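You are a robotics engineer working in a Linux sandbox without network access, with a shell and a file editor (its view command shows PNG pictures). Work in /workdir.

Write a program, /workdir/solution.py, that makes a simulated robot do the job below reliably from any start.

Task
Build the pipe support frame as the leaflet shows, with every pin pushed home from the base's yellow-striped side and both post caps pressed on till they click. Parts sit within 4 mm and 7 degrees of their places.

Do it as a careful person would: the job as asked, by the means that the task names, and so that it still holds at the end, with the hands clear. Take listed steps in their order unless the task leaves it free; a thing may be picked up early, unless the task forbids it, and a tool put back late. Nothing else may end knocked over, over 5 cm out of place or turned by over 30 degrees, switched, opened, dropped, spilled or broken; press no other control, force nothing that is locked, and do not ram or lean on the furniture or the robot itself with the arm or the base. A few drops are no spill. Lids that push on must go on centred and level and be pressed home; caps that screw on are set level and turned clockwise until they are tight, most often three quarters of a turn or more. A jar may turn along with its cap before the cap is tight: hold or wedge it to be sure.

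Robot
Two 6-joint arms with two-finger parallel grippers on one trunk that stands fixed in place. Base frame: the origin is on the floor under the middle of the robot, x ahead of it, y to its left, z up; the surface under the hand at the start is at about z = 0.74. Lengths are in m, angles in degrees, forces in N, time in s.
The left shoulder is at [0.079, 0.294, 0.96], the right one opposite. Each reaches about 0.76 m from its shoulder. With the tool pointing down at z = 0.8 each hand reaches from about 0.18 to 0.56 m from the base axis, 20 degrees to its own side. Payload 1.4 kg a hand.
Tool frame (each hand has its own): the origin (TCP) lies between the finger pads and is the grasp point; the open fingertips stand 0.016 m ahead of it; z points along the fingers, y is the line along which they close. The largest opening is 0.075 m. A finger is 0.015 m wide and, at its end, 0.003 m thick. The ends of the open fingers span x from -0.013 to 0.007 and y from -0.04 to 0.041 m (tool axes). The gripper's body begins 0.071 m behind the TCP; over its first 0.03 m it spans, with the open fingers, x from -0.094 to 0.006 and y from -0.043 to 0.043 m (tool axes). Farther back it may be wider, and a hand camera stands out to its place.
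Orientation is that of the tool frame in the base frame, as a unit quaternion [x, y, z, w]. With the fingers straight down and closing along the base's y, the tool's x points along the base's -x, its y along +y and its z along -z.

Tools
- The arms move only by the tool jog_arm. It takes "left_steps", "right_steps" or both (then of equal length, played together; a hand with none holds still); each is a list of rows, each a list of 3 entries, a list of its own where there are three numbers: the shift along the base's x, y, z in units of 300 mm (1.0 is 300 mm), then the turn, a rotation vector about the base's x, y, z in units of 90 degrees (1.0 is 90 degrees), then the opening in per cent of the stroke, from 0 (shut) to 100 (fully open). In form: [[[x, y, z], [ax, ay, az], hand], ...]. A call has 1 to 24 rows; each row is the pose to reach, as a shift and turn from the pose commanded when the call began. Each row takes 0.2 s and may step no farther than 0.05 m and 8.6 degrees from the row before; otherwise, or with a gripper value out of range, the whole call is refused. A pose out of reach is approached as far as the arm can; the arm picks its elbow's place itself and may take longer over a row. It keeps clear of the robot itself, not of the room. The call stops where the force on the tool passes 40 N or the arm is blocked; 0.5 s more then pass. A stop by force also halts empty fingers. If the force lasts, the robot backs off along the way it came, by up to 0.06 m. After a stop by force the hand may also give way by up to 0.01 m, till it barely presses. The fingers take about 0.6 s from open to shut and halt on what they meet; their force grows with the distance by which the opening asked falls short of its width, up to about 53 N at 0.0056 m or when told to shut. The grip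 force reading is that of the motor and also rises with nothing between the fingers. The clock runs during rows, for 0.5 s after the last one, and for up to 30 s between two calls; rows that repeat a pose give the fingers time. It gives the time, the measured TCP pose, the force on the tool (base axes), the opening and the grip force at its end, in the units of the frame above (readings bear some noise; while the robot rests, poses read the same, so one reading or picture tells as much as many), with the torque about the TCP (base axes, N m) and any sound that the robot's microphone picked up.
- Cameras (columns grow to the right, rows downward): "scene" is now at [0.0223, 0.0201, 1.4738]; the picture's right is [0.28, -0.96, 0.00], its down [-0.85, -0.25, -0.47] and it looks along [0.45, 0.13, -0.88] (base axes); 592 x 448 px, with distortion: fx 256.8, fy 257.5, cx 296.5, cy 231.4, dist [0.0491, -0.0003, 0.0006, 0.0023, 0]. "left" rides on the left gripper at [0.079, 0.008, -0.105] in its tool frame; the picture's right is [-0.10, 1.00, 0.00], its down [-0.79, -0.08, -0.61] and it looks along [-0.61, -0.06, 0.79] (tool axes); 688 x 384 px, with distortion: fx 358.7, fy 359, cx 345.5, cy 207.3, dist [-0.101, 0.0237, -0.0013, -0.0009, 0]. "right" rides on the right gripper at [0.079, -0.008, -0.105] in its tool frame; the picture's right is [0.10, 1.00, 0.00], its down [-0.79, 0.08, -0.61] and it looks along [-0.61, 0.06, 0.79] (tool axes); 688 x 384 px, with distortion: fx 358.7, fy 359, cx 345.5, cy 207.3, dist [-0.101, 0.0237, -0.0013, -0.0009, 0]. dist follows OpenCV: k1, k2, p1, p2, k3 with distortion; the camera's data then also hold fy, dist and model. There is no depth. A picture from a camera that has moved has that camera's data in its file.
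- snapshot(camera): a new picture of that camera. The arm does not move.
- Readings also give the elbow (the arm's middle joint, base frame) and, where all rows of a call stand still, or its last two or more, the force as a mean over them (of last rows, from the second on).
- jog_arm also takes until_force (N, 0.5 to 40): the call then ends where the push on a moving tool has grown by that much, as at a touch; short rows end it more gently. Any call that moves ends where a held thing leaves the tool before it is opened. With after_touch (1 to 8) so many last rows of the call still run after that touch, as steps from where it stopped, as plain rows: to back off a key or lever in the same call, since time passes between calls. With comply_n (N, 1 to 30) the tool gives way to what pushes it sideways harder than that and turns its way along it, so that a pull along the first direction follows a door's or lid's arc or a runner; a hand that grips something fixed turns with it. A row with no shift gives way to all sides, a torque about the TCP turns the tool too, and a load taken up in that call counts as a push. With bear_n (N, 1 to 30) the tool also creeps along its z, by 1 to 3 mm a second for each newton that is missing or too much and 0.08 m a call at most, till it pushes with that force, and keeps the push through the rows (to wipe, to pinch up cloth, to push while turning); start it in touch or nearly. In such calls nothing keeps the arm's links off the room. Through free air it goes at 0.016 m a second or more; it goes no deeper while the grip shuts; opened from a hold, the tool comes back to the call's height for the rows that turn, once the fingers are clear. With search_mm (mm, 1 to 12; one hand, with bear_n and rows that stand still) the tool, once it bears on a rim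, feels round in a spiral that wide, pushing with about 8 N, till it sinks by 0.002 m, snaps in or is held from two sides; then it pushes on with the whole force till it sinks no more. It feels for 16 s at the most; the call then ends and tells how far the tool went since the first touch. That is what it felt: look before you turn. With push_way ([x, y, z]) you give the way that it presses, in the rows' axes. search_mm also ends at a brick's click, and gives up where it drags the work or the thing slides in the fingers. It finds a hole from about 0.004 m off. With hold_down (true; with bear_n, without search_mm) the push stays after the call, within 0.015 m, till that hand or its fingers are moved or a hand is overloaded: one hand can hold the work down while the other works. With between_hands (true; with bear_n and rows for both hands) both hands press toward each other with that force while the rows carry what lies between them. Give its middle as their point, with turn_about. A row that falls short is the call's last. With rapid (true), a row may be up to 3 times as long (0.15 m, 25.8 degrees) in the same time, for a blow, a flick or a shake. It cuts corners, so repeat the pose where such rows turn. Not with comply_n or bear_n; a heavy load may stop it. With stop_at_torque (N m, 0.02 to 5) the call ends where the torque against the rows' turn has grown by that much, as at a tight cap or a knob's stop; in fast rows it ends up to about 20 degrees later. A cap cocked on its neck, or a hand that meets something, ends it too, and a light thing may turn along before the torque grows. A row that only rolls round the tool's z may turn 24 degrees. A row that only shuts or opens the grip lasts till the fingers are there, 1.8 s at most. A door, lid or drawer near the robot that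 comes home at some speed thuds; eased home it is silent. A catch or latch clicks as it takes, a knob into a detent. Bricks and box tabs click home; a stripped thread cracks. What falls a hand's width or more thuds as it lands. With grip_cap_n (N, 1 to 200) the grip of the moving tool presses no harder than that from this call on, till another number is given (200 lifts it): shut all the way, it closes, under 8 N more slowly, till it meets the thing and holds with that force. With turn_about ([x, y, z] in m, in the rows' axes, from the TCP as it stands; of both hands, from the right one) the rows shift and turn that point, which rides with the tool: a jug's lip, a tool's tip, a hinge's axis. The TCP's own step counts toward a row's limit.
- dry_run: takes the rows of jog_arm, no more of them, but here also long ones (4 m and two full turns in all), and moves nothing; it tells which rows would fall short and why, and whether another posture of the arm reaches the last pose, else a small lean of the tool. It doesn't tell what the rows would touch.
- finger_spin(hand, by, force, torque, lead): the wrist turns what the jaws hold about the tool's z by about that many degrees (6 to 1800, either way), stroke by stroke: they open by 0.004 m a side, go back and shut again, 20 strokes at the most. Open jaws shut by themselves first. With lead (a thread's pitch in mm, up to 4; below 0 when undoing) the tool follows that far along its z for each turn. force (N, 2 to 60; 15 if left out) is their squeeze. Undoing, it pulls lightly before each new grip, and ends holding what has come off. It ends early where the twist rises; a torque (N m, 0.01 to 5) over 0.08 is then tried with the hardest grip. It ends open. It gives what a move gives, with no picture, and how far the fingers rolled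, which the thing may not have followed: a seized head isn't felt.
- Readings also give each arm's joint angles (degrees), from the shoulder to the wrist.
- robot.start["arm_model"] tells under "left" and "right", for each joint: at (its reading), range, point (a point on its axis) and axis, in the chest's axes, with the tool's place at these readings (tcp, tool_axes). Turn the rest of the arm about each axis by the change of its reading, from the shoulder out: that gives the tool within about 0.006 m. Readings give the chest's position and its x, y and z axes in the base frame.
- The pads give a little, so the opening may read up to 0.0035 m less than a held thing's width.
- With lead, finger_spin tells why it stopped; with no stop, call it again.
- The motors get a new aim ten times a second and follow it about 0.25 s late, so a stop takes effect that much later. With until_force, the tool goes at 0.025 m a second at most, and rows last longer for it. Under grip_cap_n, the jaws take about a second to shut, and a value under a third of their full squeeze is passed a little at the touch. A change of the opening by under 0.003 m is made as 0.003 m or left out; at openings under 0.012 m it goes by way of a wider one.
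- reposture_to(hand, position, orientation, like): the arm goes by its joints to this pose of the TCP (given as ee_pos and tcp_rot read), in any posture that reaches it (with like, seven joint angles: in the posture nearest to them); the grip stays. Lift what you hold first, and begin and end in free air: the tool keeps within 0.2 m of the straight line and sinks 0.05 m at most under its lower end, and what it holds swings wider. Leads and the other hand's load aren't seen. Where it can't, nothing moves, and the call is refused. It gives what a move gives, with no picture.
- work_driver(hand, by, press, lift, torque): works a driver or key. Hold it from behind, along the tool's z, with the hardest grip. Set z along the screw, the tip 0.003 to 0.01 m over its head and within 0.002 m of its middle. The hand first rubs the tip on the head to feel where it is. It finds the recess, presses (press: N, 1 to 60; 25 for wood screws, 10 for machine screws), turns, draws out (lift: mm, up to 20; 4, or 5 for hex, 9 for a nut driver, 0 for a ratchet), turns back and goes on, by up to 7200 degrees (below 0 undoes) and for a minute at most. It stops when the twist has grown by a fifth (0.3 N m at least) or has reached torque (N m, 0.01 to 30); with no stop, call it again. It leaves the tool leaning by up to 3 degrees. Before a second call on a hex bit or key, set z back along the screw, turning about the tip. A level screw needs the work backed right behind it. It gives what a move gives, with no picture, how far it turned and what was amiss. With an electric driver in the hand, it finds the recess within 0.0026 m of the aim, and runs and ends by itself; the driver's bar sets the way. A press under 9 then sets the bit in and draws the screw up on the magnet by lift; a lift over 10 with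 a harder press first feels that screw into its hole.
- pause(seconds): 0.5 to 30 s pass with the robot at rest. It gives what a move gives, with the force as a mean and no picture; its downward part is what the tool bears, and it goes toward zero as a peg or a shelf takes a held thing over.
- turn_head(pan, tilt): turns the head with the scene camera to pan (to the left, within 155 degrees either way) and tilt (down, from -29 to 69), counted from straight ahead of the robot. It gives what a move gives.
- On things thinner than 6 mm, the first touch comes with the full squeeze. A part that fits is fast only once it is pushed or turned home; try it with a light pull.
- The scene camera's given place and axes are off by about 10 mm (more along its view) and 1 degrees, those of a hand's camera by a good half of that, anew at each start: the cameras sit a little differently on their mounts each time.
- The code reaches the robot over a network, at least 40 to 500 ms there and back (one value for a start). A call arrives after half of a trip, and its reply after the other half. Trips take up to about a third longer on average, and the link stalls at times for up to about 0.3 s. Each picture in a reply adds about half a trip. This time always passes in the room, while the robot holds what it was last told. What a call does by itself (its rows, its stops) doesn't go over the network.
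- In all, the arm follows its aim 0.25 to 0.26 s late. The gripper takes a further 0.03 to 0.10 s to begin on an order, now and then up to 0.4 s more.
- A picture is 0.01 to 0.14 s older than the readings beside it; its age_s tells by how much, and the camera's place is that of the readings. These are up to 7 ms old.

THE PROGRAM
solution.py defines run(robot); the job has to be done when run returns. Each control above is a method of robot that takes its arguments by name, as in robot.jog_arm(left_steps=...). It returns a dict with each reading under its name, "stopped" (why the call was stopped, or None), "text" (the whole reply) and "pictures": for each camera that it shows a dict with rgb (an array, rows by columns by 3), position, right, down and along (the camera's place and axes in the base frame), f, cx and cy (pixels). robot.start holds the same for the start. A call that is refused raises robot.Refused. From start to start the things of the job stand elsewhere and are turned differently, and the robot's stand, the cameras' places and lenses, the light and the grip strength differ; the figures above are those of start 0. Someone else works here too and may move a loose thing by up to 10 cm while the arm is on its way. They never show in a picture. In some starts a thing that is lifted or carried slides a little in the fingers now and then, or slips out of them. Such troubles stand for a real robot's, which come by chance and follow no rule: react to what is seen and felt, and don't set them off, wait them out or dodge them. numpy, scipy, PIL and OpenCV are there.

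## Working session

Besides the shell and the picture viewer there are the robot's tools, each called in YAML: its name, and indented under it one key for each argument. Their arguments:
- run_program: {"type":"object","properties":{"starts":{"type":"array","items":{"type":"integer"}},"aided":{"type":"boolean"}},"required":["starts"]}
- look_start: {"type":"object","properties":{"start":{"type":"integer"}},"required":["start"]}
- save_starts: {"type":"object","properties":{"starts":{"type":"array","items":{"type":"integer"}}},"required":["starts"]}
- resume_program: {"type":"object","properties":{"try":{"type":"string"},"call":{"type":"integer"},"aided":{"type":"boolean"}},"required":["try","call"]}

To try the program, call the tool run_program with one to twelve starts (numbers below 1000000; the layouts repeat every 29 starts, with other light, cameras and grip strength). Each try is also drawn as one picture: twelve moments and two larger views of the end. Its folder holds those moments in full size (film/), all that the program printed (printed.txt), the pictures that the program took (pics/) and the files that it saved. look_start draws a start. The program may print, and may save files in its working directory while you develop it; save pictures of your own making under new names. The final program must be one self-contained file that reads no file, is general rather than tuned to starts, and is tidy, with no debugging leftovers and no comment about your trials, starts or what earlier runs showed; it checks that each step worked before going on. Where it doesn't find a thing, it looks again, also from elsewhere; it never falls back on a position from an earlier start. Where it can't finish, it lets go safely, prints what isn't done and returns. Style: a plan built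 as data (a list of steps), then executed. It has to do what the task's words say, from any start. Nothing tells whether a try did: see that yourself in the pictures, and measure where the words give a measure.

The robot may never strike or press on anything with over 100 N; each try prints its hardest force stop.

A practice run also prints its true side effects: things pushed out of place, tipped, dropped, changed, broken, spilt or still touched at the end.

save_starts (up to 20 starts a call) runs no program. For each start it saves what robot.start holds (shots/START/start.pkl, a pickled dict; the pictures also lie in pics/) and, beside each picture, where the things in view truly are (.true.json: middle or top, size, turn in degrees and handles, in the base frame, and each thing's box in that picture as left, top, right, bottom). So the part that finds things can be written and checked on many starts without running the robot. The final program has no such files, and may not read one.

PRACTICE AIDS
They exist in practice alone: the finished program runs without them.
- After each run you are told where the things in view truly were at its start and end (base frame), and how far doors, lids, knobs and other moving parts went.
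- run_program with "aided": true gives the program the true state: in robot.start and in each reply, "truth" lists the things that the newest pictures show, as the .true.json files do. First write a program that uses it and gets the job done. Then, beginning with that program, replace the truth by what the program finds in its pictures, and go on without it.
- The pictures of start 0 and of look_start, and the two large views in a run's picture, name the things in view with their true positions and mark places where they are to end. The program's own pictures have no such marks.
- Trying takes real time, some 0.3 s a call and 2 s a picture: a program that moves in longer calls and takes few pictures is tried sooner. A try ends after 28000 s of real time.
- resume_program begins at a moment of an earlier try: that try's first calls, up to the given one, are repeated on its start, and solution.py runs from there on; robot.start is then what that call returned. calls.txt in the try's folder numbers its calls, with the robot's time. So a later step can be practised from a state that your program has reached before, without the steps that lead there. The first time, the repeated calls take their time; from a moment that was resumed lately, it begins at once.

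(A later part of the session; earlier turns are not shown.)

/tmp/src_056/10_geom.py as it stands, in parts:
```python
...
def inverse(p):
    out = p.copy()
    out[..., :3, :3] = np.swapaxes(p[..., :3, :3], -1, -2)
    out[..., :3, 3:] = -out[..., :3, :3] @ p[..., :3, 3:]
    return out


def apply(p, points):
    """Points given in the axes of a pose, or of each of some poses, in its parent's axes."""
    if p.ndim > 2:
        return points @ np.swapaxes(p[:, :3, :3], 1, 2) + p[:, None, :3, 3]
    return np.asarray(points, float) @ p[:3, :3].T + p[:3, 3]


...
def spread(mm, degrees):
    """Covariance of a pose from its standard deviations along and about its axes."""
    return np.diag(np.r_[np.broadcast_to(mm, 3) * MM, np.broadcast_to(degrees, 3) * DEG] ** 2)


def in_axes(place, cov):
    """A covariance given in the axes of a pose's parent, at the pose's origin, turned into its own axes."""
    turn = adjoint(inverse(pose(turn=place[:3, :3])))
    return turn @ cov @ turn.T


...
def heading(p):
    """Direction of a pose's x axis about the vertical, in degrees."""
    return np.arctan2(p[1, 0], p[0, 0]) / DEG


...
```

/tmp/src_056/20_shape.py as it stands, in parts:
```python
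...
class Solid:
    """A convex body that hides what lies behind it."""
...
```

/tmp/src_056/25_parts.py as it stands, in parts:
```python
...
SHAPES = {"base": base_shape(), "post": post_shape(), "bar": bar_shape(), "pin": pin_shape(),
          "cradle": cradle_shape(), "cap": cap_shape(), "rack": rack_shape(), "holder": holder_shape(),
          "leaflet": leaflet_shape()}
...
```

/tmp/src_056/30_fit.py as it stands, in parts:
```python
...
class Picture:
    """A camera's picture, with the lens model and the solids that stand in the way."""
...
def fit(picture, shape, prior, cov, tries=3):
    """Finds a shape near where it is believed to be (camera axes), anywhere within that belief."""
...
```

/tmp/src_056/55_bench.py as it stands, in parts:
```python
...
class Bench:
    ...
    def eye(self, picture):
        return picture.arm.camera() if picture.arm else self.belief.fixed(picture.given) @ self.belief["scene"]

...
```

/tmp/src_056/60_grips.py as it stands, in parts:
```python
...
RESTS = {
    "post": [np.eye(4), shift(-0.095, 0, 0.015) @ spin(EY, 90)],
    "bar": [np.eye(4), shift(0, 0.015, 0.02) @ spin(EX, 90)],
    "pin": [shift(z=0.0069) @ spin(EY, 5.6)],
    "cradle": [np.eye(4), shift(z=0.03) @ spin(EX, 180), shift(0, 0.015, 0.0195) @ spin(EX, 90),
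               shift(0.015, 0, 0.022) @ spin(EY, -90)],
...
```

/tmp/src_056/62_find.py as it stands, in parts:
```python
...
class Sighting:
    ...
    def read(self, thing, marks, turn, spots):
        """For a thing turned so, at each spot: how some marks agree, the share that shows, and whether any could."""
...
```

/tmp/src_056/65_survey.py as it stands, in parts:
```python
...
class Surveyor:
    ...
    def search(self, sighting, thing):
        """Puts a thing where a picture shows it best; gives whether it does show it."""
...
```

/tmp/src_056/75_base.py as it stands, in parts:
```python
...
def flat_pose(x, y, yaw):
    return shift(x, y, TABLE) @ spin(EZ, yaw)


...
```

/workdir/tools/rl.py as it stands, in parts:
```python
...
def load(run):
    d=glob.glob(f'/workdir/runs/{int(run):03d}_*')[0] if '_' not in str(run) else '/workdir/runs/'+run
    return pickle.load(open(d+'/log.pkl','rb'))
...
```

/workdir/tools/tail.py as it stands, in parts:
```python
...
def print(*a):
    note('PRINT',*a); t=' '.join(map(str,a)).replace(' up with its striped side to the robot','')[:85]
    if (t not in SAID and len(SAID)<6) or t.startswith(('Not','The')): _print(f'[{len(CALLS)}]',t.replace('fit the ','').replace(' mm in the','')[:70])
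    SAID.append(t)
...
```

run_program:
  starts: [456,457,458,459,460,461,462,463,464,465,466,467]

```text
start 456: the program ran to its end; ended at 1346 s after 1019 calls; force stops 0; side effects: none; picture: runs/058_start456/film.png
truly, at the start (base frame, m): frame base middle [0.414, 0.094, 0.768], turned -91.0 degrees; frame post middle [0.415, 0.507, 0.835], turned -59.0 degrees; frame pin middle [0.388, 0.432, 0.763], turned -90.0 degrees; frame pin middle [0.388, 0.38, 0.763], turned -90.0 degrees; frame pin middle [0.388, 0.328, 0.763], turned -90.0 degrees; frame crossbar middle [0.29, 0.387, 0.755], turned -88.0 degrees; pipe cradle middle [0.535, 0.214, 0.755], turned -40.0 degrees; frame post middle [0.275, 0.04, 0.835], turned -105.0 degrees; frame pin middle [0.388, -0.168, 0.763], turned -90.0 degrees; frame pin middle [0.388, -0.22, 0.763], turned -90.0 degrees; frame pin middle [0.388, -0.272, 0.763], turned -90.0 degrees; frame crossbar middle [0.289, -0.245, 0.755], turned -84.0 degrees; pipe cradle middle [0.546, 0.02, 0.755], turned 173.0 degrees; post cap middle [0.569, 0.484, 0.751], turned 7.0 degrees; post cap middle [0.519, -0.34, 0.751], turned 50.0 degrees; leaflet middle [0.741, 0.134, 0.873], turned -85.0 degrees
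truly, at the end (base frame, m): frame base middle [0.44, 0.111, 0.768], turned -99.0 degrees; frame post middle [0.425, 0.012, 0.847], turned -99.0 degrees; frame pin middle [0.443, 0.212, 0.781], turned -100.0 degrees; frame pin middle [0.448, 0.211, 0.816], turned -99.0 degrees; frame pin middle [0.417, 0.013, 0.816], turned -98.0 degrees; frame crossbar middle [0.441, 0.111, 0.836], turned -99.0 degrees; pipe cradle middle [0.441, 0.109, 0.924], turned -98.0 degrees; frame post middle [0.456, 0.21, 0.847], turned 171.0 degrees; frame pin middle [0.413, 0.014, 0.782], turned -100.0 degrees; frame pin middle [0.448, 0.211, 0.886], turned -99.0 degrees; frame pin middle [0.418, 0.013, 0.886], turned -99.0 degrees; frame crossbar middle [0.441, 0.11, 0.906], turned -99.0 degrees; pipe cradle middle [0.442, 0.112, 0.854], turned -99.0 degrees; post cap middle [0.456, 0.21, 0.945], turned -9.0 degrees; post cap middle [0.425, 0.012, 0.945], turned 171.0 degrees; lock bolt middle [0.312, 0.644, 0.772], turned -90.0 degrees
[1019] The frame is built.
cpu 124 calls 1019

start 457: the program ran to its end; ended at 1399 s after 997 calls; force stops 0; side effects: none; picture: runs/058_start457/film.png
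truly, at the start (base frame, m): frame base middle [0.452, -0.045, 0.768], turned 104.0 degrees; frame post middle [0.494, 0.358, 0.835], turned 61.0 degrees; frame pin middle [0.388, 0.332, 0.763], turned -90.0 degrees; frame pin middle [0.388, 0.28, 0.763], turned -90.0 degrees; frame pin middle [0.388, 0.228, 0.763], turned -90.0 degrees; frame crossbar middle [0.245, 0.181, 0.755], turned -93.0 degrees; pipe cradle middle [0.351, 0.149, 0.755], turned 58.0 degrees; frame post middle [0.63, -0.392, 0.835], turned 115.0 degrees; frame pin middle [0.388, -0.268, 0.763], turned -90.0 degrees; frame pin middle [0.388, -0.32, 0.763], turned -90.0 degrees; frame pin middle [0.388, -0.372, 0.763], turned -90.0 degrees; frame crossbar middle [0.286, -0.307, 0.755], turned -80.0 degrees; pipe cradle middle [0.482, -0.35, 0.755], turned 79.0 degrees; post cap middle [0.456, 0.16, 0.751], turned 82.0 degrees; post cap middle [0.578, -0.171, 0.751], turned 86.0 degrees; leaflet middle [0.729, -0.087, 0.873], turned -95.0 degrees
truly, at the end (base frame, m): frame base middle [0.455, -0.049, 0.768], turned -83.0 degrees; frame post middle [0.443, 0.05, 0.847], turned 7.0 degrees; frame pin middle [0.435, 0.049, 0.816], turned -84.0 degrees; frame pin middle [0.461, -0.15, 0.886], turned -83.0 degrees; frame pin middle [0.435, 0.049, 0.886], turned -84.0 degrees; frame crossbar middle [0.455, -0.05, 0.836], turned 97.0 degrees; pipe cradle middle [0.456, -0.05, 0.924], turned 98.0 degrees; frame post middle [0.468, -0.148, 0.847], turned 97.0 degrees; frame pin middle [0.455, -0.15, 0.781], turned -81.0 degrees; frame pin middle [0.43, 0.049, 0.782], turned -82.0 degrees; frame pin middle [0.46, -0.149, 0.816], turned -83.0 degrees; frame crossbar middle [0.456, -0.05, 0.906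], turned -83.0 degrees; pipe cradle middle [0.456, -0.05, 0.854], turned 97.0 degrees; post cap middle [0.443, 0.05, 0.945], turned 97.0 degrees; post cap middle [0.468, -0.148, 0.945], turned 7.0 degrees; lock bolt middle [0.312, 0.544, 0.772], turned -90.0 degrees
[138] left post: a post has moved
[727] upper crossbar: a bar stands upright after all
[997] The frame is built.
cpu 162 calls 997

start 458: the program ran to its end; ended at 1458 s after 1041 calls; force stops 0; side effects: none; picture: runs/058_start458/film.png
truly, at the start (base frame, m): frame base middle [0.37, 0.008, 0.768], turned -104.0 degrees; frame post middle [0.511, -0.068, 0.835], turned 56.0 degrees; frame pin middle [0.338, 0.332, 0.763], turned -90.0 degrees; frame pin middle [0.338, 0.28, 0.763], turned -90.0 degrees; frame pin middle [0.338, 0.228, 0.763], turned -90.0 degrees; frame crossbar middle [0.216, 0.16, 0.755], turned -96.0 degrees; pipe cradle middle [0.485, 0.35, 0.755], turned 40.0 degrees; frame post middle [0.566, -0.388, 0.835], turned 146.0 degrees; frame pin middle [0.338, -0.268, 0.763], turned -90.0 degrees; frame pin middle [0.338, -0.32, 0.763], turned -90.0 degrees; frame pin middle [0.338, -0.372, 0.763], turned -90.0 degrees; frame crossbar middle [0.213, -0.236, 0.755], turned -93.0 degrees; pipe cradle middle [0.583, -0.307, 0.755], turned -123.0 degrees; post cap middle [0.601, 0.385, 0.751], turned -36.0 degrees; post cap middle [0.382, -0.198, 0.751], turned -83.0 degrees; leaflet middle [0.667, 0.029, 0.873], turned -85.0 degrees
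truly, at the end (base frame, m): frame base middle [0.434, -0.052, 0.768], turned -83.0 degrees; frame post middle [0.422, 0.047, 0.847], turned -173.0 degrees; frame pin middle [0.415, 0.046, 0.886], turned -83.0 degrees; frame pin middle [0.415, 0.046, 0.816], turned -84.0 degrees; frame pin middle [0.41, 0.046, 0.782], turned -91.0 degrees; frame crossbar middle [0.435, -0.052, 0.906], turned -83.0 degrees; pipe cradle middle [0.435, -0.052, 0.924], turned -82.0 degrees; frame post middle [0.446, -0.151, 0.847], turned -173.0 degrees; frame pin middle [0.433, -0.152, 0.781], turned -81.0 degrees; frame pin middle [0.439, -0.151, 0.816], turned -84.0 degrees; frame pin middle [0.438, -0.152, 0.886], turned -83.0 degrees; frame crossbar middle [0.435, -0.052, 0.836], turned 97.0 degrees; pipe cradle middle [0.435, -0.052, 0.854], turned -83.0 degrees; post cap middle [0.446, -0.151, 0.945], turned -83.0 degrees; post cap middle [0.422, 0.047, 0.945], turned -83.0 degrees; lock bolt middle [0.262, 0.544, 0.772], turned -90.0 degrees
[84] set the base: stopped in row 4 (right hand): the held thing left the t
[536] lower crossbar: stopped in row 5 (right hand): the held thing left the
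[1041] The frame is built.
cpu 166 calls 1041

start 459: the program ran to its end; ended at 1713 s after 1119 calls; force stops 0; side effects: none; picture: runs/058_start459/film.png
truly, at the start (base frame, m): frame base middle [0.357, -0.084, 0.768], turned -179.0 degrees; frame post middle [0.593, 0.335, 0.835], turned -33.0 degrees; frame pin middle [0.338, 0.332, 0.763], turned -90.0 degrees; frame pin middle [0.338, 0.28, 0.763], turned -90.0 degrees; frame pin middle [0.338, 0.228, 0.763], turned -90.0 degrees; frame crossbar middle [0.217, 0.193, 0.755], turned -107.0 degrees; pipe cradle middle [0.396, 0.05, 0.755], turned -165.0 degrees; frame post middle [0.392, -0.193, 0.835], turned -19.0 degrees; frame pin middle [0.338, -0.268, 0.763], turned -90.0 degrees; frame pin middle [0.338, -0.32, 0.763], turned -90.0 degrees; frame pin middle [0.338, -0.372, 0.763], turned -90.0 degrees; frame crossbar middle [0.218, -0.311, 0.755], turned -94.0 degrees; pipe cradle middle [0.329, -0.18, 0.755], turned -2.0 degrees; post cap middle [0.359, 0.141, 0.751], turned 177.0 degrees; post cap middle [0.545, -0.431, 0.751], turned 173.0 degrees; leaflet middle [0.642, -0.028, 0.873], turned -95.0 degrees
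truly, at the end (base frame, m): frame base middle [0.451, -0.053, 0.768], turned -84.0 degrees; frame post middle [0.441, 0.046, 0.847], turned 6.0 degrees; frame pin middle [0.434, 0.046, 0.886], turned -85.0 degrees; frame pin middle [0.429, 0.046, 0.782], turned -94.0 degrees; frame pin middle [0.434, 0.045, 0.816], turned -84.0 degrees; frame crossbar middle [0.451, -0.053, 0.906], turned -85.0 degrees; pipe cradle middle [0.451, -0.053, 0.924], turned 95.0 degrees; frame post middle [0.461, -0.152, 0.847], turned -175.0 degrees; frame pin middle [0.448, -0.153, 0.782], turned -84.0 degrees; frame pin middle [0.454, -0.152, 0.816], turned -85.0 degrees; frame pin middle [0.454, -0.153, 0.886], turned -85.0 degrees; frame crossbar middle [0.452, -0.053, 0.836], turned 96.0 degrees; pipe cradle middle [0.453, -0.053, 0.854], turned -84.0 degrees; post cap middle [0.441, 0.046, 0.945], turned -174.0 degrees; post cap middle [0.461, -0.152, 0.945], turned 6.0 degrees; lock bolt middle [0.262, 0.544, 0.772], turned -90.0 degrees
[1119] The frame is built.
cpu 127 calls 1119

start 460: the program ran to its end; ended at 1379 s after 1010 calls; force stops 0; side effects: none; picture: runs/058_start460/film.png
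truly, at the start (base frame, m): frame base middle [0.414, -0.013, 0.768], turned -98.0 degrees; frame post middle [0.59, 0.273, 0.835], turned -175.0 degrees; frame pin middle [0.338, 0.332, 0.763], turned -90.0 degrees; frame pin middle [0.338, 0.28, 0.763], turned -90.0 degrees; frame pin middle [0.338, 0.228, 0.763], turned -90.0 degrees; frame crossbar middle [0.202, 0.285, 0.755], turned -99.0 degrees; pipe cradle middle [0.228, 0.103, 0.755], turned -54.0 degrees; frame post middle [0.303, 0.059, 0.835], turned 137.0 degrees; frame pin middle [0.338, -0.268, 0.763], turned -90.0 degrees; frame pin middle [0.338, -0.32, 0.763], turned -90.0 degrees; frame pin middle [0.338, -0.372, 0.763], turned -90.0 degrees; frame crossbar middle [0.227, -0.297, 0.755], turned 94.0 degrees; pipe cradle middle [0.423, -0.42, 0.755], turned 97.0 degrees; post cap middle [0.574, 0.334, 0.751], turned -1.0 degrees; post cap middle [0.341, -0.204, 0.751], turned -72.0 degrees; leaflet middle [0.644, -0.098, 0.873], turned -88.0 degrees
truly, at the end (base frame, m): frame base middle [0.443, -0.052, 0.768], turned -82.0 degrees; frame post middle [0.457, -0.15, 0.847], turned 98.0 degrees; frame pin middle [0.422, 0.047, 0.816], turned -83.0 degrees; frame pin middle [0.417, 0.046, 0.782], turned -91.0 degrees; frame pin middle [0.422, 0.046, 0.886], turned -82.0 degrees; frame crossbar middle [0.443, -0.051, 0.906], turned 98.0 degrees; pipe cradle middle [0.443, -0.052, 0.924], turned -82.0 degrees; frame post middle [0.429, 0.047, 0.847], turned 98.0 degrees; frame pin middle [0.444, -0.152, 0.781], turned -81.0 degrees; frame pin middle [0.449, -0.151, 0.816], turned -84.0 degrees; frame pin middle [0.449, -0.151, 0.886], turned -82.0 degrees; frame crossbar middle [0.444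, -0.052, 0.836], turned 98.0 degrees; pipe cradle middle [0.444, -0.052, 0.854], turned 98.0 degrees; post cap middle [0.429, 0.047, 0.945], turned 9.0 degrees; post cap middle [0.457, -0.15, 0.945], turned -82.0 degrees; lock bolt middle [0.262, 0.544, 0.772], turned -90.0 degrees
[1010] The frame is built.
cpu 145 calls 1010

start 461: the program ran to its end; ended at 1363 s after 1008 calls; force stops 0; side effects: none; picture: runs/058_start461/film.png
truly, at the start (base frame, m): frame base middle [0.375, 0.03, 0.768], turned -86.0 degrees; frame post middle [0.609, 0.331, 0.835], turned -19.0 degrees; frame pin middle [0.388, 0.382, 0.763], turned -90.0 degrees; frame pin middle [0.388, 0.33, 0.763], turned -90.0 degrees; frame pin middle [0.388, 0.278, 0.763], turned -90.0 degrees; frame crossbar middle [0.279, 0.324, 0.755], turned -93.0 degrees; pipe cradle middle [0.665, 0.334, 0.755], turned -91.0 degrees; frame post middle [0.654, -0.233, 0.835], turned -3.0 degrees; frame pin middle [0.388, -0.218, 0.763], turned -90.0 degrees; frame pin middle [0.388, -0.27, 0.763], turned -90.0 degrees; frame pin middle [0.388, -0.322, 0.763], turned -90.0 degrees; frame crossbar middle [0.276, -0.281, 0.755], turned -100.0 degrees; pipe cradle middle [0.631, -0.291, 0.755], turned 176.0 degrees; post cap middle [0.569, 0.015, 0.751], turned 1.0 degrees; post cap middle [0.554, -0.342, 0.751], turned 34.0 degrees
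truly, at the end (base frame, m): frame base middle [0.442, 0.062, 0.768], turned -98.0 degrees; frame post middle [0.456, 0.161, 0.847], turned -8.0 degrees; frame pin middle [0.416, -0.036, 0.782], turned -98.0 degrees; frame pin middle [0.421, -0.037, 0.816], turned -95.0 degrees; frame pin middle [0.449, 0.162, 0.886], turned -98.0 degrees; frame crossbar middle [0.443, 0.062, 0.836], turned -98.0 degrees; pipe cradle middle [0.444, 0.063, 0.924], turned 83.0 degrees; frame post middle [0.429, -0.037, 0.847], turned 82.0 degrees; frame pin middle [0.449, 0.162, 0.816], turned -96.0 degrees; frame pin middle [0.444, 0.163, 0.782], turned -88.0 degrees; frame pin middle [0.422, -0.036, 0.886], turned -98.0 degrees; frame crossbar middle [0.443, 0.063, 0.906], turned -98.0 degrees; pipe cradle middle [0.444, 0.063, 0.854], turned -98.0 degrees; post cap middle [0.456, 0.161, 0.945], turned -7.0 degrees; post cap middle [0.429, -0.037, 0.945], turned 172.0 degrees; lock bolt middle [0.312, 0.594, 0.772], turned -90.0 degrees
[1008] The frame is built.
cpu 133 calls 1008

start 462: the program ran to its end; ended at 1546 s after 997 calls; force stops 0; side effects: none; picture: runs/058_start462/film.png
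truly, at the start (base frame, m): frame base middle [0.527, 0.061, 0.768], turned -77.0 degrees; frame post middle [0.524, 0.42, 0.835], turned -166.0 degrees; frame pin middle [0.438, 0.432, 0.763], turned -90.0 degrees; frame pin middle [0.438, 0.38, 0.763], turned -90.0 degrees; frame pin middle [0.438, 0.328, 0.763], turned -90.0 degrees; frame crossbar middle [0.308, 0.361, 0.755], turned -99.0 degrees; pipe cradle middle [0.471, 0.252, 0.755], turned 108.0 degrees; frame post middle [0.399, 0.072, 0.835], turned -45.0 degrees; frame pin middle [0.438, -0.168, 0.763], turned -90.0 degrees; frame pin middle [0.438, -0.22, 0.763], turned -90.0 degrees; frame pin middle [0.438, -0.272, 0.763], turned -90.0 degrees; frame crossbar middle [0.337, -0.195, 0.755], turned 82.0 degrees; pipe cradle middle [0.597, -0.306, 0.755], turned -48.0 degrees; post cap middle [0.652, 0.437, 0.751], turned -125.0 degrees; post cap middle [0.42, -0.327, 0.751], turned -86.0 degrees
truly, at the end (base frame, m): frame base middle [0.448, 0.107, 0.768], turned -98.0 degrees; frame post middle [0.433, 0.008, 0.847], turned 172.0 degrees; frame pin middle [0.455, 0.206, 0.816], turned -99.0 degrees; frame pin middle [0.421, 0.009, 0.782], turned -100.0 degrees; frame pin middle [0.45, 0.207, 0.782], turned -100.0 degrees; frame crossbar middle [0.448, 0.107, 0.836], turned -99.0 degrees; pipe cradle middle [0.449, 0.106, 0.924], turned 82.0 degrees; frame post middle [0.462, 0.206, 0.847], turned -8.0 degrees; frame pin middle [0.455, 0.207, 0.886], turned -99.0 degrees; frame pin middle [0.426, 0.008, 0.886], turned -98.0 degrees; frame pin middle [0.426, 0.008, 0.816], turned -97.0 degrees; frame crossbar middle [0.448, 0.106, 0.906], turned 82.0 degrees; pipe cradle middle [0.448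, 0.106, 0.854], turned 81.0 degrees; post cap middle [0.462, 0.206, 0.945], turned -98.0 degrees; post cap middle [0.433, 0.007, 0.945], turned -8.0 degrees; lock bolt middle [0.362, 0.644, 0.772], turned -90.0 degrees
[764] cradle on the upper crossbar: the left hand can't reach
[997] The frame is built.
cpu 126 calls 997

start 463: the program ran to its end; ended at 1391 s after 913 calls; force stops 0; side effects: none; picture: runs/058_start463/film.png
truly, at the start (base frame, m): frame base middle [0.449, -0.049, 0.768], turned -87.0 degrees; frame post middle [0.528, 0.381, 0.835], turned 81.0 degrees; frame pin middle [0.338, 0.332, 0.763], turned -90.0 degrees; frame pin middle [0.338, 0.28, 0.763], turned -90.0 degrees; frame pin middle [0.338, 0.228, 0.763], turned -90.0 degrees; frame crossbar middle [0.222, 0.147, 0.755], turned -83.0 degrees; pipe cradle middle [0.199, 0.385, 0.755], turned 143.0 degrees; frame post middle [0.344, -0.181, 0.835], turned -74.0 degrees; frame pin middle [0.338, -0.268, 0.763], turned -90.0 degrees; frame pin middle [0.338, -0.32, 0.763], turned -90.0 degrees; frame pin middle [0.338, -0.372, 0.763], turned -90.0 degrees; frame crossbar middle [0.203, -0.318, 0.755], turned -96.0 degrees; pipe cradle middle [0.328, -0.056, 0.755], turned -5.0 degrees; post cap middle [0.355, 0.456, 0.751], turned -109.0 degrees; post cap middle [0.504, -0.326, 0.751], turned -3.0 degrees; leaflet middle [0.668, 0.087, 0.873], turned -84.0 degrees
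truly, at the end (base frame, m): frame base middle [0.449, -0.049, 0.768], turned -87.0 degrees; frame post middle [0.454, -0.149, 0.847], turned 2.0 degrees; frame pin middle [0.437, 0.05, 0.886], turned -86.0 degrees; frame pin middle [0.437, 0.05, 0.816], turned -88.0 degrees; frame pin middle [0.432, 0.051, 0.782], turned -96.0 degrees; frame crossbar middle [0.449, -0.049, 0.836], turned 93.0 degrees; pipe cradle middle [0.451, -0.05, 0.924], turned -87.0 degrees; frame post middle [0.444, 0.051, 0.847], turned -177.0 degrees; frame pin middle [0.441, -0.149, 0.782], turned -87.0 degrees; frame pin middle [0.447, -0.149, 0.816], turned -87.0 degrees; frame pin middle [0.446, -0.149, 0.886], turned -87.0 degrees; frame crossbar middle [0.449, -0.05, 0.906], turned 93.0 degrees; pipe cradle middle [0.45, -0.05, 0.854], turned -88.0 degrees; post cap middle [0.444, 0.051, 0.945], turned 3.0 degrees; post cap middle [0.454, -0.149, 0.945], turned 3.0 degrees; lock bolt middle [0.262, 0.544, 0.772], turned -90.0 degrees
[913] The frame is built.
cpu 128 calls 913

start 464: the program ran to its end; ended at 1697 s after 1230 calls; force stops 0; side effects: none; picture: runs/058_start464/film.png
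truly, at the start (base frame, m): frame base middle [0.395, 0.111, 0.768], turned -85.0 degrees; frame post middle [0.61, 0.325, 0.835], turned -10.0 degrees; frame pin middle [0.338, 0.432, 0.763], turned -90.0 degrees; frame pin middle [0.338, 0.38, 0.763], turned -90.0 degrees; frame pin middle [0.338, 0.328, 0.763], turned -90.0 degrees; frame crossbar middle [0.22, 0.391, 0.755], turned -92.0 degrees; pipe cradle middle [0.5, 0.008, 0.755], turned -98.0 degrees; frame post middle [0.277, 0.049, 0.835], turned -22.0 degrees; frame pin middle [0.338, -0.168, 0.763], turned -90.0 degrees; frame pin middle [0.338, -0.22, 0.763], turned -90.0 degrees; frame pin middle [0.338, -0.272, 0.763], turned -90.0 degrees; frame crossbar middle [0.192, -0.169, 0.755], turned -87.0 degrees; pipe cradle middle [0.494, -0.285, 0.755], turned 135.0 degrees; post cap middle [0.512, 0.415, 0.751], turned 144.0 degrees; post cap middle [0.291, -0.072, 0.751], turned 92.0 degrees; lock bolt middle [0.262, 0.644, 0.772], turned -90.0 degrees
truly, at the end (base frame, m): frame base middle [0.448, 0.107, 0.768], turned -99.0 degrees; frame post middle [0.463, 0.206, 0.847], turned -9.0 degrees; frame pin middle [0.456, 0.207, 0.886], turned -97.0 degrees; frame pin middle [0.455, 0.207, 0.816], turned -99.0 degrees; frame pin middle [0.425, 0.01, 0.886], turned 79.0 degrees; frame crossbar middle [0.448, 0.108, 0.836], turned -99.0 degrees; pipe cradle middle [0.449, 0.107, 0.924], turned -99.0 degrees; frame post middle [0.432, 0.009, 0.847], turned 81.0 degrees; frame pin middle [0.425, 0.01, 0.816], turned -100.0 degrees; frame pin middle [0.419, 0.011, 0.782], turned -90.0 degrees; frame pin middle [0.451, 0.208, 0.782], turned -97.0 degrees; frame crossbar middle [0.448, 0.107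, 0.906], turned 81.0 degrees; pipe cradle middle [0.449, 0.107, 0.854], turned 81.0 degrees; post cap middle [0.463, 0.206, 0.945], turned 171.0 degrees; post cap middle [0.432, 0.009, 0.945], turned 171.0 degrees; lock bolt middle [0.262, 0.644, 0.772], turned -90.0 degrees
[1230] The frame is built.
cpu 144 calls 1230

start 465: the program ran to its end; ended at 1364 s after 1049 calls; force stops 0; side effects: none; picture: runs/058_start465/film.png
truly, at the start (base frame, m): frame base middle [0.417, -0.109, 0.768], turned -158.0 degrees; frame post middle [0.427, 0.079, 0.835], turned 35.0 degrees; frame pin middle [0.388, 0.282, 0.763], turned -90.0 degrees; frame pin middle [0.388, 0.23, 0.763], turned -90.0 degrees; frame pin middle [0.388, 0.178, 0.763], turned -90.0 degrees; frame crossbar middle [0.282, 0.24, 0.755], turned -98.0 degrees; pipe cradle middle [0.538, 0.371, 0.755], turned -119.0 degrees; frame post middle [0.614, -0.355, 0.835], turned 147.0 degrees; frame pin middle [0.388, -0.318, 0.763], turned -90.0 degrees; frame pin middle [0.388, -0.37, 0.763], turned -90.0 degrees; frame pin middle [0.388, -0.422, 0.763], turned -90.0 degrees; frame crossbar middle [0.272, -0.376, 0.755], turned -90.0 degrees; pipe cradle middle [0.538, -0.418, 0.755], turned 120.0 degrees; post cap middle [0.332, 0.037, 0.751], turned 132.0 degrees; post cap middle [0.61, -0.42, 0.751], turned 115.0 degrees
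truly, at the end (base frame, m): frame base middle [0.431, -0.102, 0.768], turned -85.0 degrees; frame post middle [0.422, -0.002, 0.847], turned -85.0 degrees; frame pin middle [0.432, -0.202, 0.886], turned -85.0 degrees; frame pin middle [0.415, -0.003, 0.886], turned -86.0 degrees; frame pin middle [0.415, -0.003, 0.816], turned -85.0 degrees; frame crossbar middle [0.431, -0.102, 0.906], turned -85.0 degrees; pipe cradle middle [0.432, -0.102, 0.924], turned 95.0 degrees; frame post middle [0.44, -0.201, 0.847], turned -175.0 degrees; frame pin middle [0.427, -0.202, 0.782], turned -85.0 degrees; frame pin middle [0.41, -0.004, 0.782], turned -81.0 degrees; frame pin middle [0.432, -0.201, 0.816], turned -85.0 degrees; frame crossbar middle [0.431, -0.102, 0.836], turned 95.0 degrees; pipe cradle middle [0.431, -0.101, 0.854], turned 95.0 degrees; post cap middle [0.422, -0.002, 0.945], turned 95.0 degrees; post cap middle [0.439, -0.201, 0.945], turned 95.0 degrees; lock bolt middle [0.312, 0.494, 0.772], turned -90.0 degrees
[1049] The frame is built.
cpu 123 calls 1049

start 466: the program ran to its end; ended at 1508 s after 1044 calls; force stops 0; side effects: none; picture: runs/058_start466/film.png
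truly, at the start (base frame, m): frame base middle [0.401, -0.056, 0.768], turned -172.0 degrees; frame post middle [0.261, 0.175, 0.835], turned 101.0 degrees; frame pin middle [0.388, 0.282, 0.763], turned -90.0 degrees; frame pin middle [0.388, 0.23, 0.763], turned -90.0 degrees; frame pin middle [0.388, 0.178, 0.763], turned -90.0 degrees; frame crossbar middle [0.428, 0.083, 0.755], turned -167.0 degrees; pipe cradle middle [0.497, 0.425, 0.755], turned -54.0 degrees; frame post middle [0.485, -0.458, 0.835], turned 26.0 degrees; frame pin middle [0.388, -0.318, 0.763], turned -90.0 degrees; frame pin middle [0.388, -0.37, 0.763], turned -90.0 degrees; frame pin middle [0.388, -0.422, 0.763], turned -90.0 degrees; frame crossbar middle [0.275, -0.385, 0.755], turned -103.0 degrees; pipe cradle middle [0.684, -0.269, 0.755], turned 26.0 degrees; post cap middle [0.58, 0.269, 0.751], turned -116.0 degrees; post cap middle [0.396, -0.206, 0.751], turned 180.0 degrees; leaflet middle [0.687, 0.0, 0.873], turned -84.0 degrees
truly, at the end (base frame, m): frame base middle [0.453, -0.105, 0.768], turned -84.0 degrees; frame post middle [0.441, -0.005, 0.847], turned 6.0 degrees; frame pin middle [0.457, -0.205, 0.886], turned -83.0 degrees; frame pin middle [0.433, -0.007, 0.886], turned -83.0 degrees; frame pin middle [0.434, -0.007, 0.816], turned -83.0 degrees; frame crossbar middle [0.453, -0.105, 0.906], turned 96.0 degrees; pipe cradle middle [0.453, -0.106, 0.924], turned 97.0 degrees; frame post middle [0.464, -0.204, 0.847], turned 96.0 degrees; frame pin middle [0.457, -0.205, 0.816], turned -83.0 degrees; frame pin middle [0.429, -0.007, 0.782], turned -81.0 degrees; frame pin middle [0.452, -0.206, 0.782], turned -75.0 degrees; frame crossbar middle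 [0.453, -0.105, 0.836], turned 97.0 degrees; pipe cradle middle [0.454, -0.105, 0.854], turned 97.0 degrees; post cap middle [0.464, -0.204, 0.945], turned -174.0 degrees; post cap middle [0.441, -0.005, 0.945], turned -84.0 degrees; lock bolt middle [0.312, 0.494, 0.772], turned -90.0 degrees
[1044] The frame is built.
cpu 127 calls 1044

start 467: the program ran to its end; ended at 1706 s after 1070 calls; force stops 0; side effects: none; picture: runs/058_start467/film.png
truly, at the start (base frame, m): frame base middle [0.396, -0.061, 0.768], turned -177.0 degrees; frame post middle [0.406, 0.112, 0.835], turned -54.0 degrees; frame pin middle [0.338, 0.282, 0.763], turned -90.0 degrees; frame pin middle [0.338, 0.23, 0.763], turned -90.0 degrees; frame pin middle [0.338, 0.178, 0.763], turned -90.0 degrees; frame crossbar middle [0.213, 0.237, 0.755], turned -104.0 degrees; pipe cradle middle [0.56, 0.385, 0.755], turned 43.0 degrees; frame post middle [0.497, -0.392, 0.835], turned -138.0 degrees; frame pin middle [0.338, -0.318, 0.763], turned -90.0 degrees; frame pin middle [0.338, -0.37, 0.763], turned -90.0 degrees; frame pin middle [0.338, -0.422, 0.763], turned -90.0 degrees; frame crossbar middle [0.212, -0.317, 0.755], turned -90.0 degrees; pipe cradle middle [0.632, -0.382, 0.755], turned 155.0 degrees; post cap middle [0.599, 0.209, 0.751], turned 120.0 degrees; post cap middle [0.514, -0.163, 0.751], turned 118.0 degrees; lock bolt middle [0.328, 0.494, 0.772], turned -90.0 degrees
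truly, at the end (base frame, m): frame base middle [0.459, -0.103, 0.768], turned -82.0 degrees; frame post middle [0.445, -0.004, 0.847], turned -82.0 degrees; frame pin middle [0.433, -0.005, 0.782], turned -92.0 degrees; frame pin middle [0.438, -0.005, 0.886], turned -82.0 degrees; frame pin middle [0.438, -0.004, 0.816], turned -83.0 degrees; frame crossbar middle [0.459, -0.103, 0.836], turned -83.0 degrees; pipe cradle middle [0.46, -0.103, 0.924], turned -82.0 degrees; frame post middle [0.472, -0.202, 0.847], turned -82.0 degrees; frame pin middle [0.459, -0.203, 0.781], turned -75.0 degrees; frame pin middle [0.465, -0.202, 0.816], turned -84.0 degrees; frame pin middle [0.464, -0.203, 0.886], turned -83.0 degrees; frame crossbar middle [0.459, -0.103, 0.906], turned -82.0 degrees; pipe cradle middle [0.459, -0.103, 0.854], turned 97.0 degrees; post cap middle [0.445, -0.004, 0.945], turned 98.0 degrees; post cap middle [0.472, -0.202, 0.945], turned 98.0 degrees; lock bolt middle [0.262, 0.494, 0.772], turned -90.0 degrees
[1070] The frame is built.
cpu 140 calls 1070
```

```bash
cd /workdir; tools/n 058_start464 1130 1230 | head -40; ls runs/058_start464/pics | tail -8; tools/n 058_start457 705 745 | head -30
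```

```text
[1135]   doubts_at_mouth -> [0.54]
[1148]   probe -> short 7.0 side [-0.9  0.9 -0. ]
[1152]   doubts_at_mouth -> [1.05]
[1152] travel right [0.345, -0.117, 1.032]
[1155]   doubts_at_mouth -> [0.65]
[1155] travel right [0.279, -0.009, 1.031]
[1169]   probe -> short 0.4 side [-0.8  0.4 -0. ]
[1169] travel right [0.16, -0.5, 1.0]
[1177] travel left [0.349, -0.036, 0.992]
[1180]   inspect -> cap on the right post [0.8 0.9 1.8]
[1181] travel left [0.429, 0.016, 0.989]
[1192]   probe -> short 0.5 side [-0.2  0.7 -0. ]
[1193]   lean -> 4 N read [-6.5, 1.7, 0.1] off [-1.1  0.3 -0.   0.1  0.1 -0.4]
[1194]   lean -> 8 N read [3.6, -0.5, 9.5] off [-1.9  0.4  1.1  0.3 -0.4 -0.5]
[1195]   lean -> 12 N read [-4.2, 1.5, 5.9] off [-2.9  1.   1.8 -0.1 -0.5 -0.4]
[1196]   lean -> 16 N read [2.9, -0.3, 13.3] off [-3.1  1.1  2.3 -0.2 -0.7 -0.6]
[1197]   lean -> 20 N read [-0.7, -0.2, 17.3] off [-3.5  1.3  3.4 -0.4 -0.7 -0.6]
[1198]   lean -> 24 N read [-2.8, 2.5, 17.5] off [-4.2  1.9  4.1 -0.6 -0.9 -0.5]
[1199] !! ['heard: snap']
[1199]   lean -> 28 N read [0.2, 0.4, 21.3] off [-4.5  3.1  6.3 -1.1 -1.  -0.7]
[1202] travel left [0.347, -0.033, 0.992]
[1205]   inspect -> cap on the right post [0.  0.1 1.3]
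[1205] mount ======== pin at 30 mm in the left post
[1205] travel left [0.434, 0.311, 0.94]
[1209]   inspect -> pin at 30 mm in the left post [0.7 0.7 3.5]
[1209] mount ======== pin at 30 mm in the right post
[1209] travel left [0.344, 0.083, 0.94]
[1213]   inspect -> pin at 30 mm in the right post [0.6 0.6 3.9]
[1213] mount ======== pin at 65 mm in the left post
[1213] travel left [0.361, 0.16, 0.976]
[1215]   inspect -> pin at 65 mm in the left post [0.4 0.5 2.8]
[1215] mount ======== pin at 65 mm in the right post
[1215] travel left [0.353, 0.087, 0.975]
[1217]   inspect -> pin at 65 mm in the right post [0.2 0.6 3.7]
[1217] mount ======== pin at 135 mm in the left post
[1217] travel left [0.403, 0.192, 0.984]
[1219]   inspect -> pin at 135 mm in the left post [0.6 0.5 2.6]
[1219] mount ======== pin at 135 mm in the right post
[1219] travel left [0.356, -0.023, 0.968]
[1222]   inspect -> pin at 135 mm in the right post [0.4 0.4 3.5]
974_right.json
974_right.png
981_right.json
981_right.png
986_right.json
986_right.png
997_right.json
997_right.png
[717]   probe -> short -3.0 side [ 0.1 -1.  -1. ]
[717] travel right [0.16, -0.5, 1.0]
[721] travel left [0.4, -0.002, 0.976]
[724]   inspect -> pin at 135 mm in the right post [0.3 1.5 1.9]
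[724] mount ======== upper crossbar
[724] take left bar cost 9.4 hold 201 [ 0. 11. 15.] lean 90 twin 3 cant 0 way 0
[725] travel left [0.233, -0.237, 0.821]
[727] PRINT fit the upper crossbar: a bar stands upright after all
[728] travel left [0.16, 0.5, 1.0]
[735] mount ======== upper crossbar
[735] take left bar cost 1.8 hold 15 [-15.   0.  18.] lean 32 twin 2 cant 0 way 1
[735] travel left [0.232, -0.228, 0.811]
```

```bash
cd /workdir && ls runs/058_start464/pics | grep -E "^12[0-2]" | head -20; grep -n "bar" runs/058_start457/notes.txt | grep -E "search|MOVED" | cut -c1-260 | head
```

```text
1208_left.json
1208_left.png
1210_left.json
1210_left.png
1212_right.json
1212_right.png
1213_left.json
1213_left.png
1215_right.json
1215_right.png
1216_left.json
1216_left.png
11:[6]   search 6 bar new FOUND c0 [0.232, 0.172, 0.74] y88 t0 n393 sup 0.78 sur 12 col 0.93 sh 1.00 ok | [0.228, 0.176, 0.74] y84 t0 n393 sup 0.78 sur 16 col 0.93 sh 1.00 ok
12:[6]   search 6 bar new FOUND c0 [0.276, -0.324, 0.74] y104 t0 n422 sup 0.74 sur 14 col 0.98 sh 1.00 ok | [0.272, -0.324, 0.74] y100 t0 n422 sup 0.74 sur 12 col 0.96 sh 1.00 ok
91:[47]   search 47 bar old FOUND c1 [0.281, -0.315, 0.74] y100 t0 n359 sup 0.76 sur 2 col 1.00 sh 0.93 ok | [0.28, -0.312, 0.74] y100 t0 n359 sup 0.76 sur 2 col 1.00 sh 0.93 ok
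139:[59]   search 59 bar old FOUND c1 [0.243, 0.173, 0.74] y87 t0 n427 sup 0.74 sur 1 col 1.00 sh 0.93 ok | [0.244, 0.172, 0.74] y88 t0 n427 sup 0.74 sur 1 col 1.00 sh 0.93 ok
151:[62]   search 62 bar old FOUND c1 [0.24, -0.264, 0.74] y100 t0 n263 sup 0.80 sur 1 col 0.97 sh 0.59 ok | [0.236, -0.264, 0.74] y104 t0 n263 sup 0.80 sur 3 col 0.97 sh 0.59 ok
596:[754]   MOVED bar [-0.1 -0.2 -3.7 -0.5  0.9  0.2]
```

```bash
cd /workdir && ls runs/058_start464/pics | grep -E "^12[0-3]" | grep png | tail -5; sed -n 140,156p runs/058_start457/notes.txt | cut -c1-330; grep -n "bar" runs/058_start457/notes.txt | awk -F'[][]' '$2>62 && $2<728' | cut -c1-200 | grep -v "fit.*held" | head -30
```

```text
1212_right.png
1213_left.png
1215_right.png
1216_left.png
1239_left.png
[59] peer_at bar [0.284, -0.314, 0.74]
[59] travel left [0.16, 0.5, 1.0]
[60] travel right [0.21, -0.228, 0.928]
[62]    fit 62 right rack  n156 sup 0.55 sur 1.9 fr 0.0 [ 0.8 -0.5 -0.7  0.1 -0.1  0.1]
[62]    fit 62 right pin  n148 sup 0.74 sur 11.8 fr 0.0 [-0.5  1.  -1.3  0.  -0.3 -0. ]
[62]    fit 62 right pin  n213 sup 0.76 sur 7.8 fr 0.0 [ 0.1  0.3 -0.5  0.  -0.7 -0.2]
[62]    fit 62 right pin  n220 sup 0.79 sur 8.2 fr 0.0 [ 0.  -0.5  1.4 -0.1 -0.1 -0.2]
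[62]    fit 62 right base  n246 sup 0.85 sur 1.5 fr 0.0 [-0.1 -0.4 -0.6  0.1 -0.   0. ]
[62]    fit 62 right holder  n139 sup 0.74 sur 3.2 fr 0.0 [ 0.3 -0.   0.7 -0.1  0.   0. ]
[62]    fit 62 right cradle  n93 sup 0.78 sur 1.0 fr 0.0 [-0.  -0.3  0.3  0.   0.   0. ]
[62]    fit 62 right cap  n104 sup 0.83 sur 1.2 fr 0.0 [-0.5 -0.1 -0.3  0.   0.   0.1]
[62]   search 62 bar old FOUND c1 [0.24, -0.264, 0.74] y100 t0 n263 sup 0.80 sur 1 col 0.97 sh 0.59 ok | [0.236, -0.264, 0.74] y104 t0 n263 sup 0.80 sur 3 col 0.97 sh 0.59 ok
[62]   ease -> [0.445, -0.058, 0.74] -82 5.5
[62] haul ======== [0.45, -0.053, 0.74] 104 to [0.4, -0.058, 0.74] 179
[62] travel right [0.16, -0.5, 1.0]
[63] travel left [0.426, 0.046, 0.827]
[68]    fit 68 left base  n323 sup 0.80 sur 0.7 fr 0.5 [ 0.1 -0.7  0.1 -0.   0.  -0.1]
410:[455] mount ======== lower crossbar
411:[455] take left bar cost 0.9 hold 8 [-15.   0.  18.] lean 0 twin 2 cant 0 way 0
414:[459]    fit 459 left bar  n206 sup 0.73 sur 1.4 fr 1.5 [ 1.2 -0.1 -0.5  0.  -0.1  0.2]
415:[459]    fit 459 left bar  n206 sup 0.73 sur 1.4 fr 1.5 [ 1.2 -0.1 -0.5  0.  -0.1  0.2]
416:[462]    fit 462 left bar  n172 sup 0.69 sur 1.3 fr 0.4 [ 0.7  0.  -0.   0.  -0.   0.1]
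420:[468] set_down bar [0.25, 0.06, 0.74]
425:[481]    fit 481 left bar  n208 sup 0.80 sur 0.7 fr 3.4 [-0.9  1.4 -0.4 -0.1 -0.   0.3]
426:[481]    fit 481 left bar  n208 sup 0.80 sur 0.7 fr 3.4 [-0.9  1.4 -0.4 -0.1 -0.   0.3]
427:[481] take right bar cost 3.7 hold 54 [-50.   0.  18.] lean 20 twin 2 cant 0 way 2
430:[489]    fit 489 right bar  n152 sup 0.87 sur 3.8 fr 2.1 [ 2.1  0.5  1.4 -0.  -0.  -0.1]
431:[489]    fit 489 right bar  n152 sup 0.87 sur 3.8 fr 2.1 [ 2.1  0.5  1.4 -0.  -0.  -0.1]
432:[492]    fit 492 right bar  n133 sup 0.85 sur 0.7 fr 0.4 [-0.   0.1  0.4 -0.  -0.  -0.1]
451:[539]    fit 539 right bar  n320 sup 0.86 sur 1.8 fr 1.1 [ 0.8 -0.1 -1.6 -1.6 -0.2 -0.1]
452:[539]    fit 539 right bar  n320 sup 0.86 sur 1.8 fr 1.1 [ 0.8 -0.1 -1.6 -1.6 -0.2 -0.1]
453:[539]   inspect -> lower crossbar [-0.4  0.8  1.6]
454:[539] mount ======== cradle on the lower crossbar
465:[555]    fit 555 right bar  n307 sup 0.84 sur 3.3 fr 0.8 [ 1.1  1.   0.3 -0.2  0.1 -0.1]
467:[555]    fit 555 right bar  n306 sup 0.85 sur 0.3 fr 3.9 [ 0.1  0.1  0.  -0.1  0.1 -0. ]
471:[559]    fit 559 right bar  n297 sup 0.85 sur 0.9 fr 0.0 [-0.2  0.  -0.2 -0.1  0.   0.2]
478:[586]    fit 586 right bar  n278 sup 0.85 sur 1.3 fr 0.0 [-0.3  0.  -0.2  0.1 -0.1  0.1]
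481:[586]   inspect -> cradle on the lower crossbar [-1.   0.7  0.7]
576:[724] mount ======== upper crossbar
577:[724] take left bar cost 9.4 hold 201 [ 0. 11. 15.] lean 90 twin 3 cant 0 way 0
579:[727]    fit 727 left bar  n194 sup 0.62 sur 7.7 fr 1.4 [-0.5 -1.8  2.2 -0.2  0.8  0.1]
580:[727]    fit 727 left bar  n194 sup 0.62 sur 7.7 fr 1.4 [-0.5 -1.8  2.2 -0.2  0.8  0.1]
581:[727] PRINT fit the upper crossbar: a bar stands upright after all
```

```bash
cd /workdir && cat > /tmp/e2.py <<'EOF'
exec(open('tools/rl.py').read())
import re
def test(run,calls):
    L=load(run)
    for i in calls:
        n,k,r=L['calls'][i-1]; p=Picture(r['pictures'][k['camera']])
        fs=[f for f in L['fits'] if f['call']==i-1 and f['kind']=='bar' and not f['held']]
        if not fs: continue
        f=fs[-1]; p.blockers=[(a,[Solid(c) for c in b],m) for a,b,m in f['blockers']]; eye=L['eyes'][i-1]
        place=eye@f['place']; mid=apply(place,np.array([0,0,.015]))
        if mid[2]>.78: continue
        out=[]
        for rest in RESTS['bar']:
            P=flat_pose(*mid[:2],heading(place))@rest
            g=fit(p,SHAPES['bar'],inverse(eye)@P,in_axes(P,spread((4,4,2),(.5,.5,1))))
            out.append(round((g.worth-.5)*g.points))
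        print(run[-3:],i,'up' if abs(place[2,2])>.7 else 'SIDE',*out,end=' | ',flush=True)
for run in [d[5:] for d in sorted(glob.glob('runs/05[478]_*'))]:
    try: N=open(f'runs/{run}/notes.txt').read().split('\n')
    except: continue
    calls=[];on=0
    for l in N:
        if re.search(r'take \w+ bar ',l): on=1
        m=re.search(r'fit (\d+) (left|right) bar  n',l)
        if m and on and int(m[1]) not in calls: calls.append(int(m[1])); on-=1
    if calls: test(run,calls[:6])
EOF
timeout 550 tools/py /tmp/e2.py
```

```text
432 465 up 53 39 | 432 760 up 70 1 | 433 484 up 25 11 | 433 727 up 80 24 | 434 492 up 63 31 | 434 521 up 42 25 | 434 571 up -39 -31 | 434 587 up 74 29 | 434 612 up 37 27 | 434 876 up 41 2 | 435 517 up 35 14 | 435 542 up 16 14 | 435 884 up 53 25 | 435 919 up 57 17 | 436 556 up 49 32 | 436 754 up 82 24 | 437 406 up 20 14 | 437 671 up 53 0 | 438 564 up 53 17 | 438 584 SIDE 55 28 | 438 621 SIDE 62 8 | 438 938 SIDE 59 20 | 438 1255 SIDE 53 21 | 438 1563 SIDE 50 17 | 439 526 up 32 18 | 439 539 up 26 19 | 439 806 up 66 3 | 440 634 up 78 38 | 440 659 up 43 38 | 440 939 up 54 32 | 440 969 up 81 22 | 441 565 up 47 33 | 441 792 up 45 -2 | 442 73 up 44 29 | 442 453 up 31 29 | 442 711 up 68 17 | 443 399 up 55 41 | 443 428 up 58 43 | 443 661 up 61 15 | 444 578 up 18 8 | 444 863 up 38 14 | 444 895 up 59 15 | 445 520 up 35 25 | 445 727 up 71 11 | 446 70 up 43 4 | 446 507 up 24 10 | 446 527 up 13 -14 | 446 765 up 75 20 | 447 497 up 61 40 | 447 799 up 74 15 | 448 363 up 45 23 | 448 628 up 79 17 | 449 622 up 55 40 | 449 819 up 62 36 | 450 422 up 75 52 | 450 696 up 99 2 | 451 64 up 46 17 | 451 612 up 63 45 | 451 826 up 65 18 | 452 480 up 58 27 | 452 517 up 33 16 | 452 753 up 25 16 | 453 451 up 21 17 | 453 646 up 76 15 | 454 483 up 33 27 | 454 701 up 51 9 | 455 476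 up 47 20 | 455 503 up 32 26 | 455 713 up 80 27 | 456 468 up 29 18 | 456 764 up 81 23 | 457 459 up 46 18 | 457 489 up 56 42 | 457 727 SIDE 70 17 | 457 740 up 63 27 | 458 500 up 48 21 | 458 527 up 18 11 | 458 548 up 19 4 | 458 572 up 16 11 | 458 786 up 51 18 | 459 586 up 61 23 | 459 614 up -4 4 | 459 846 up 37 11 | 460 478 up 63 46 | 460 728 up 40 11 | 460 752 up 51 25 | 461 471 up 50 30 | 461 716 up 64 7 | 462 441 up 34 16 | 462 712 up 74 24 | 463 383 up 46 31 | 463 415 up 31 18 | 463 610 up 73 28 | 463 636 up 84 36 | 464 613 up 45 11 | 464 641 up 33 24 | 464 917 up 51 37 | 464 952 up 61 30 | 465 576 up 35 26 | 465 775 up 76 17 | 466 426 up 27 19 | 466 684 up 55 8 | 467 546 up 43 16 | 467 581 up 27 24 | 467 828 up 50 28 | 
```

View /workdir/runs/058_start464/pics/1216_left.png

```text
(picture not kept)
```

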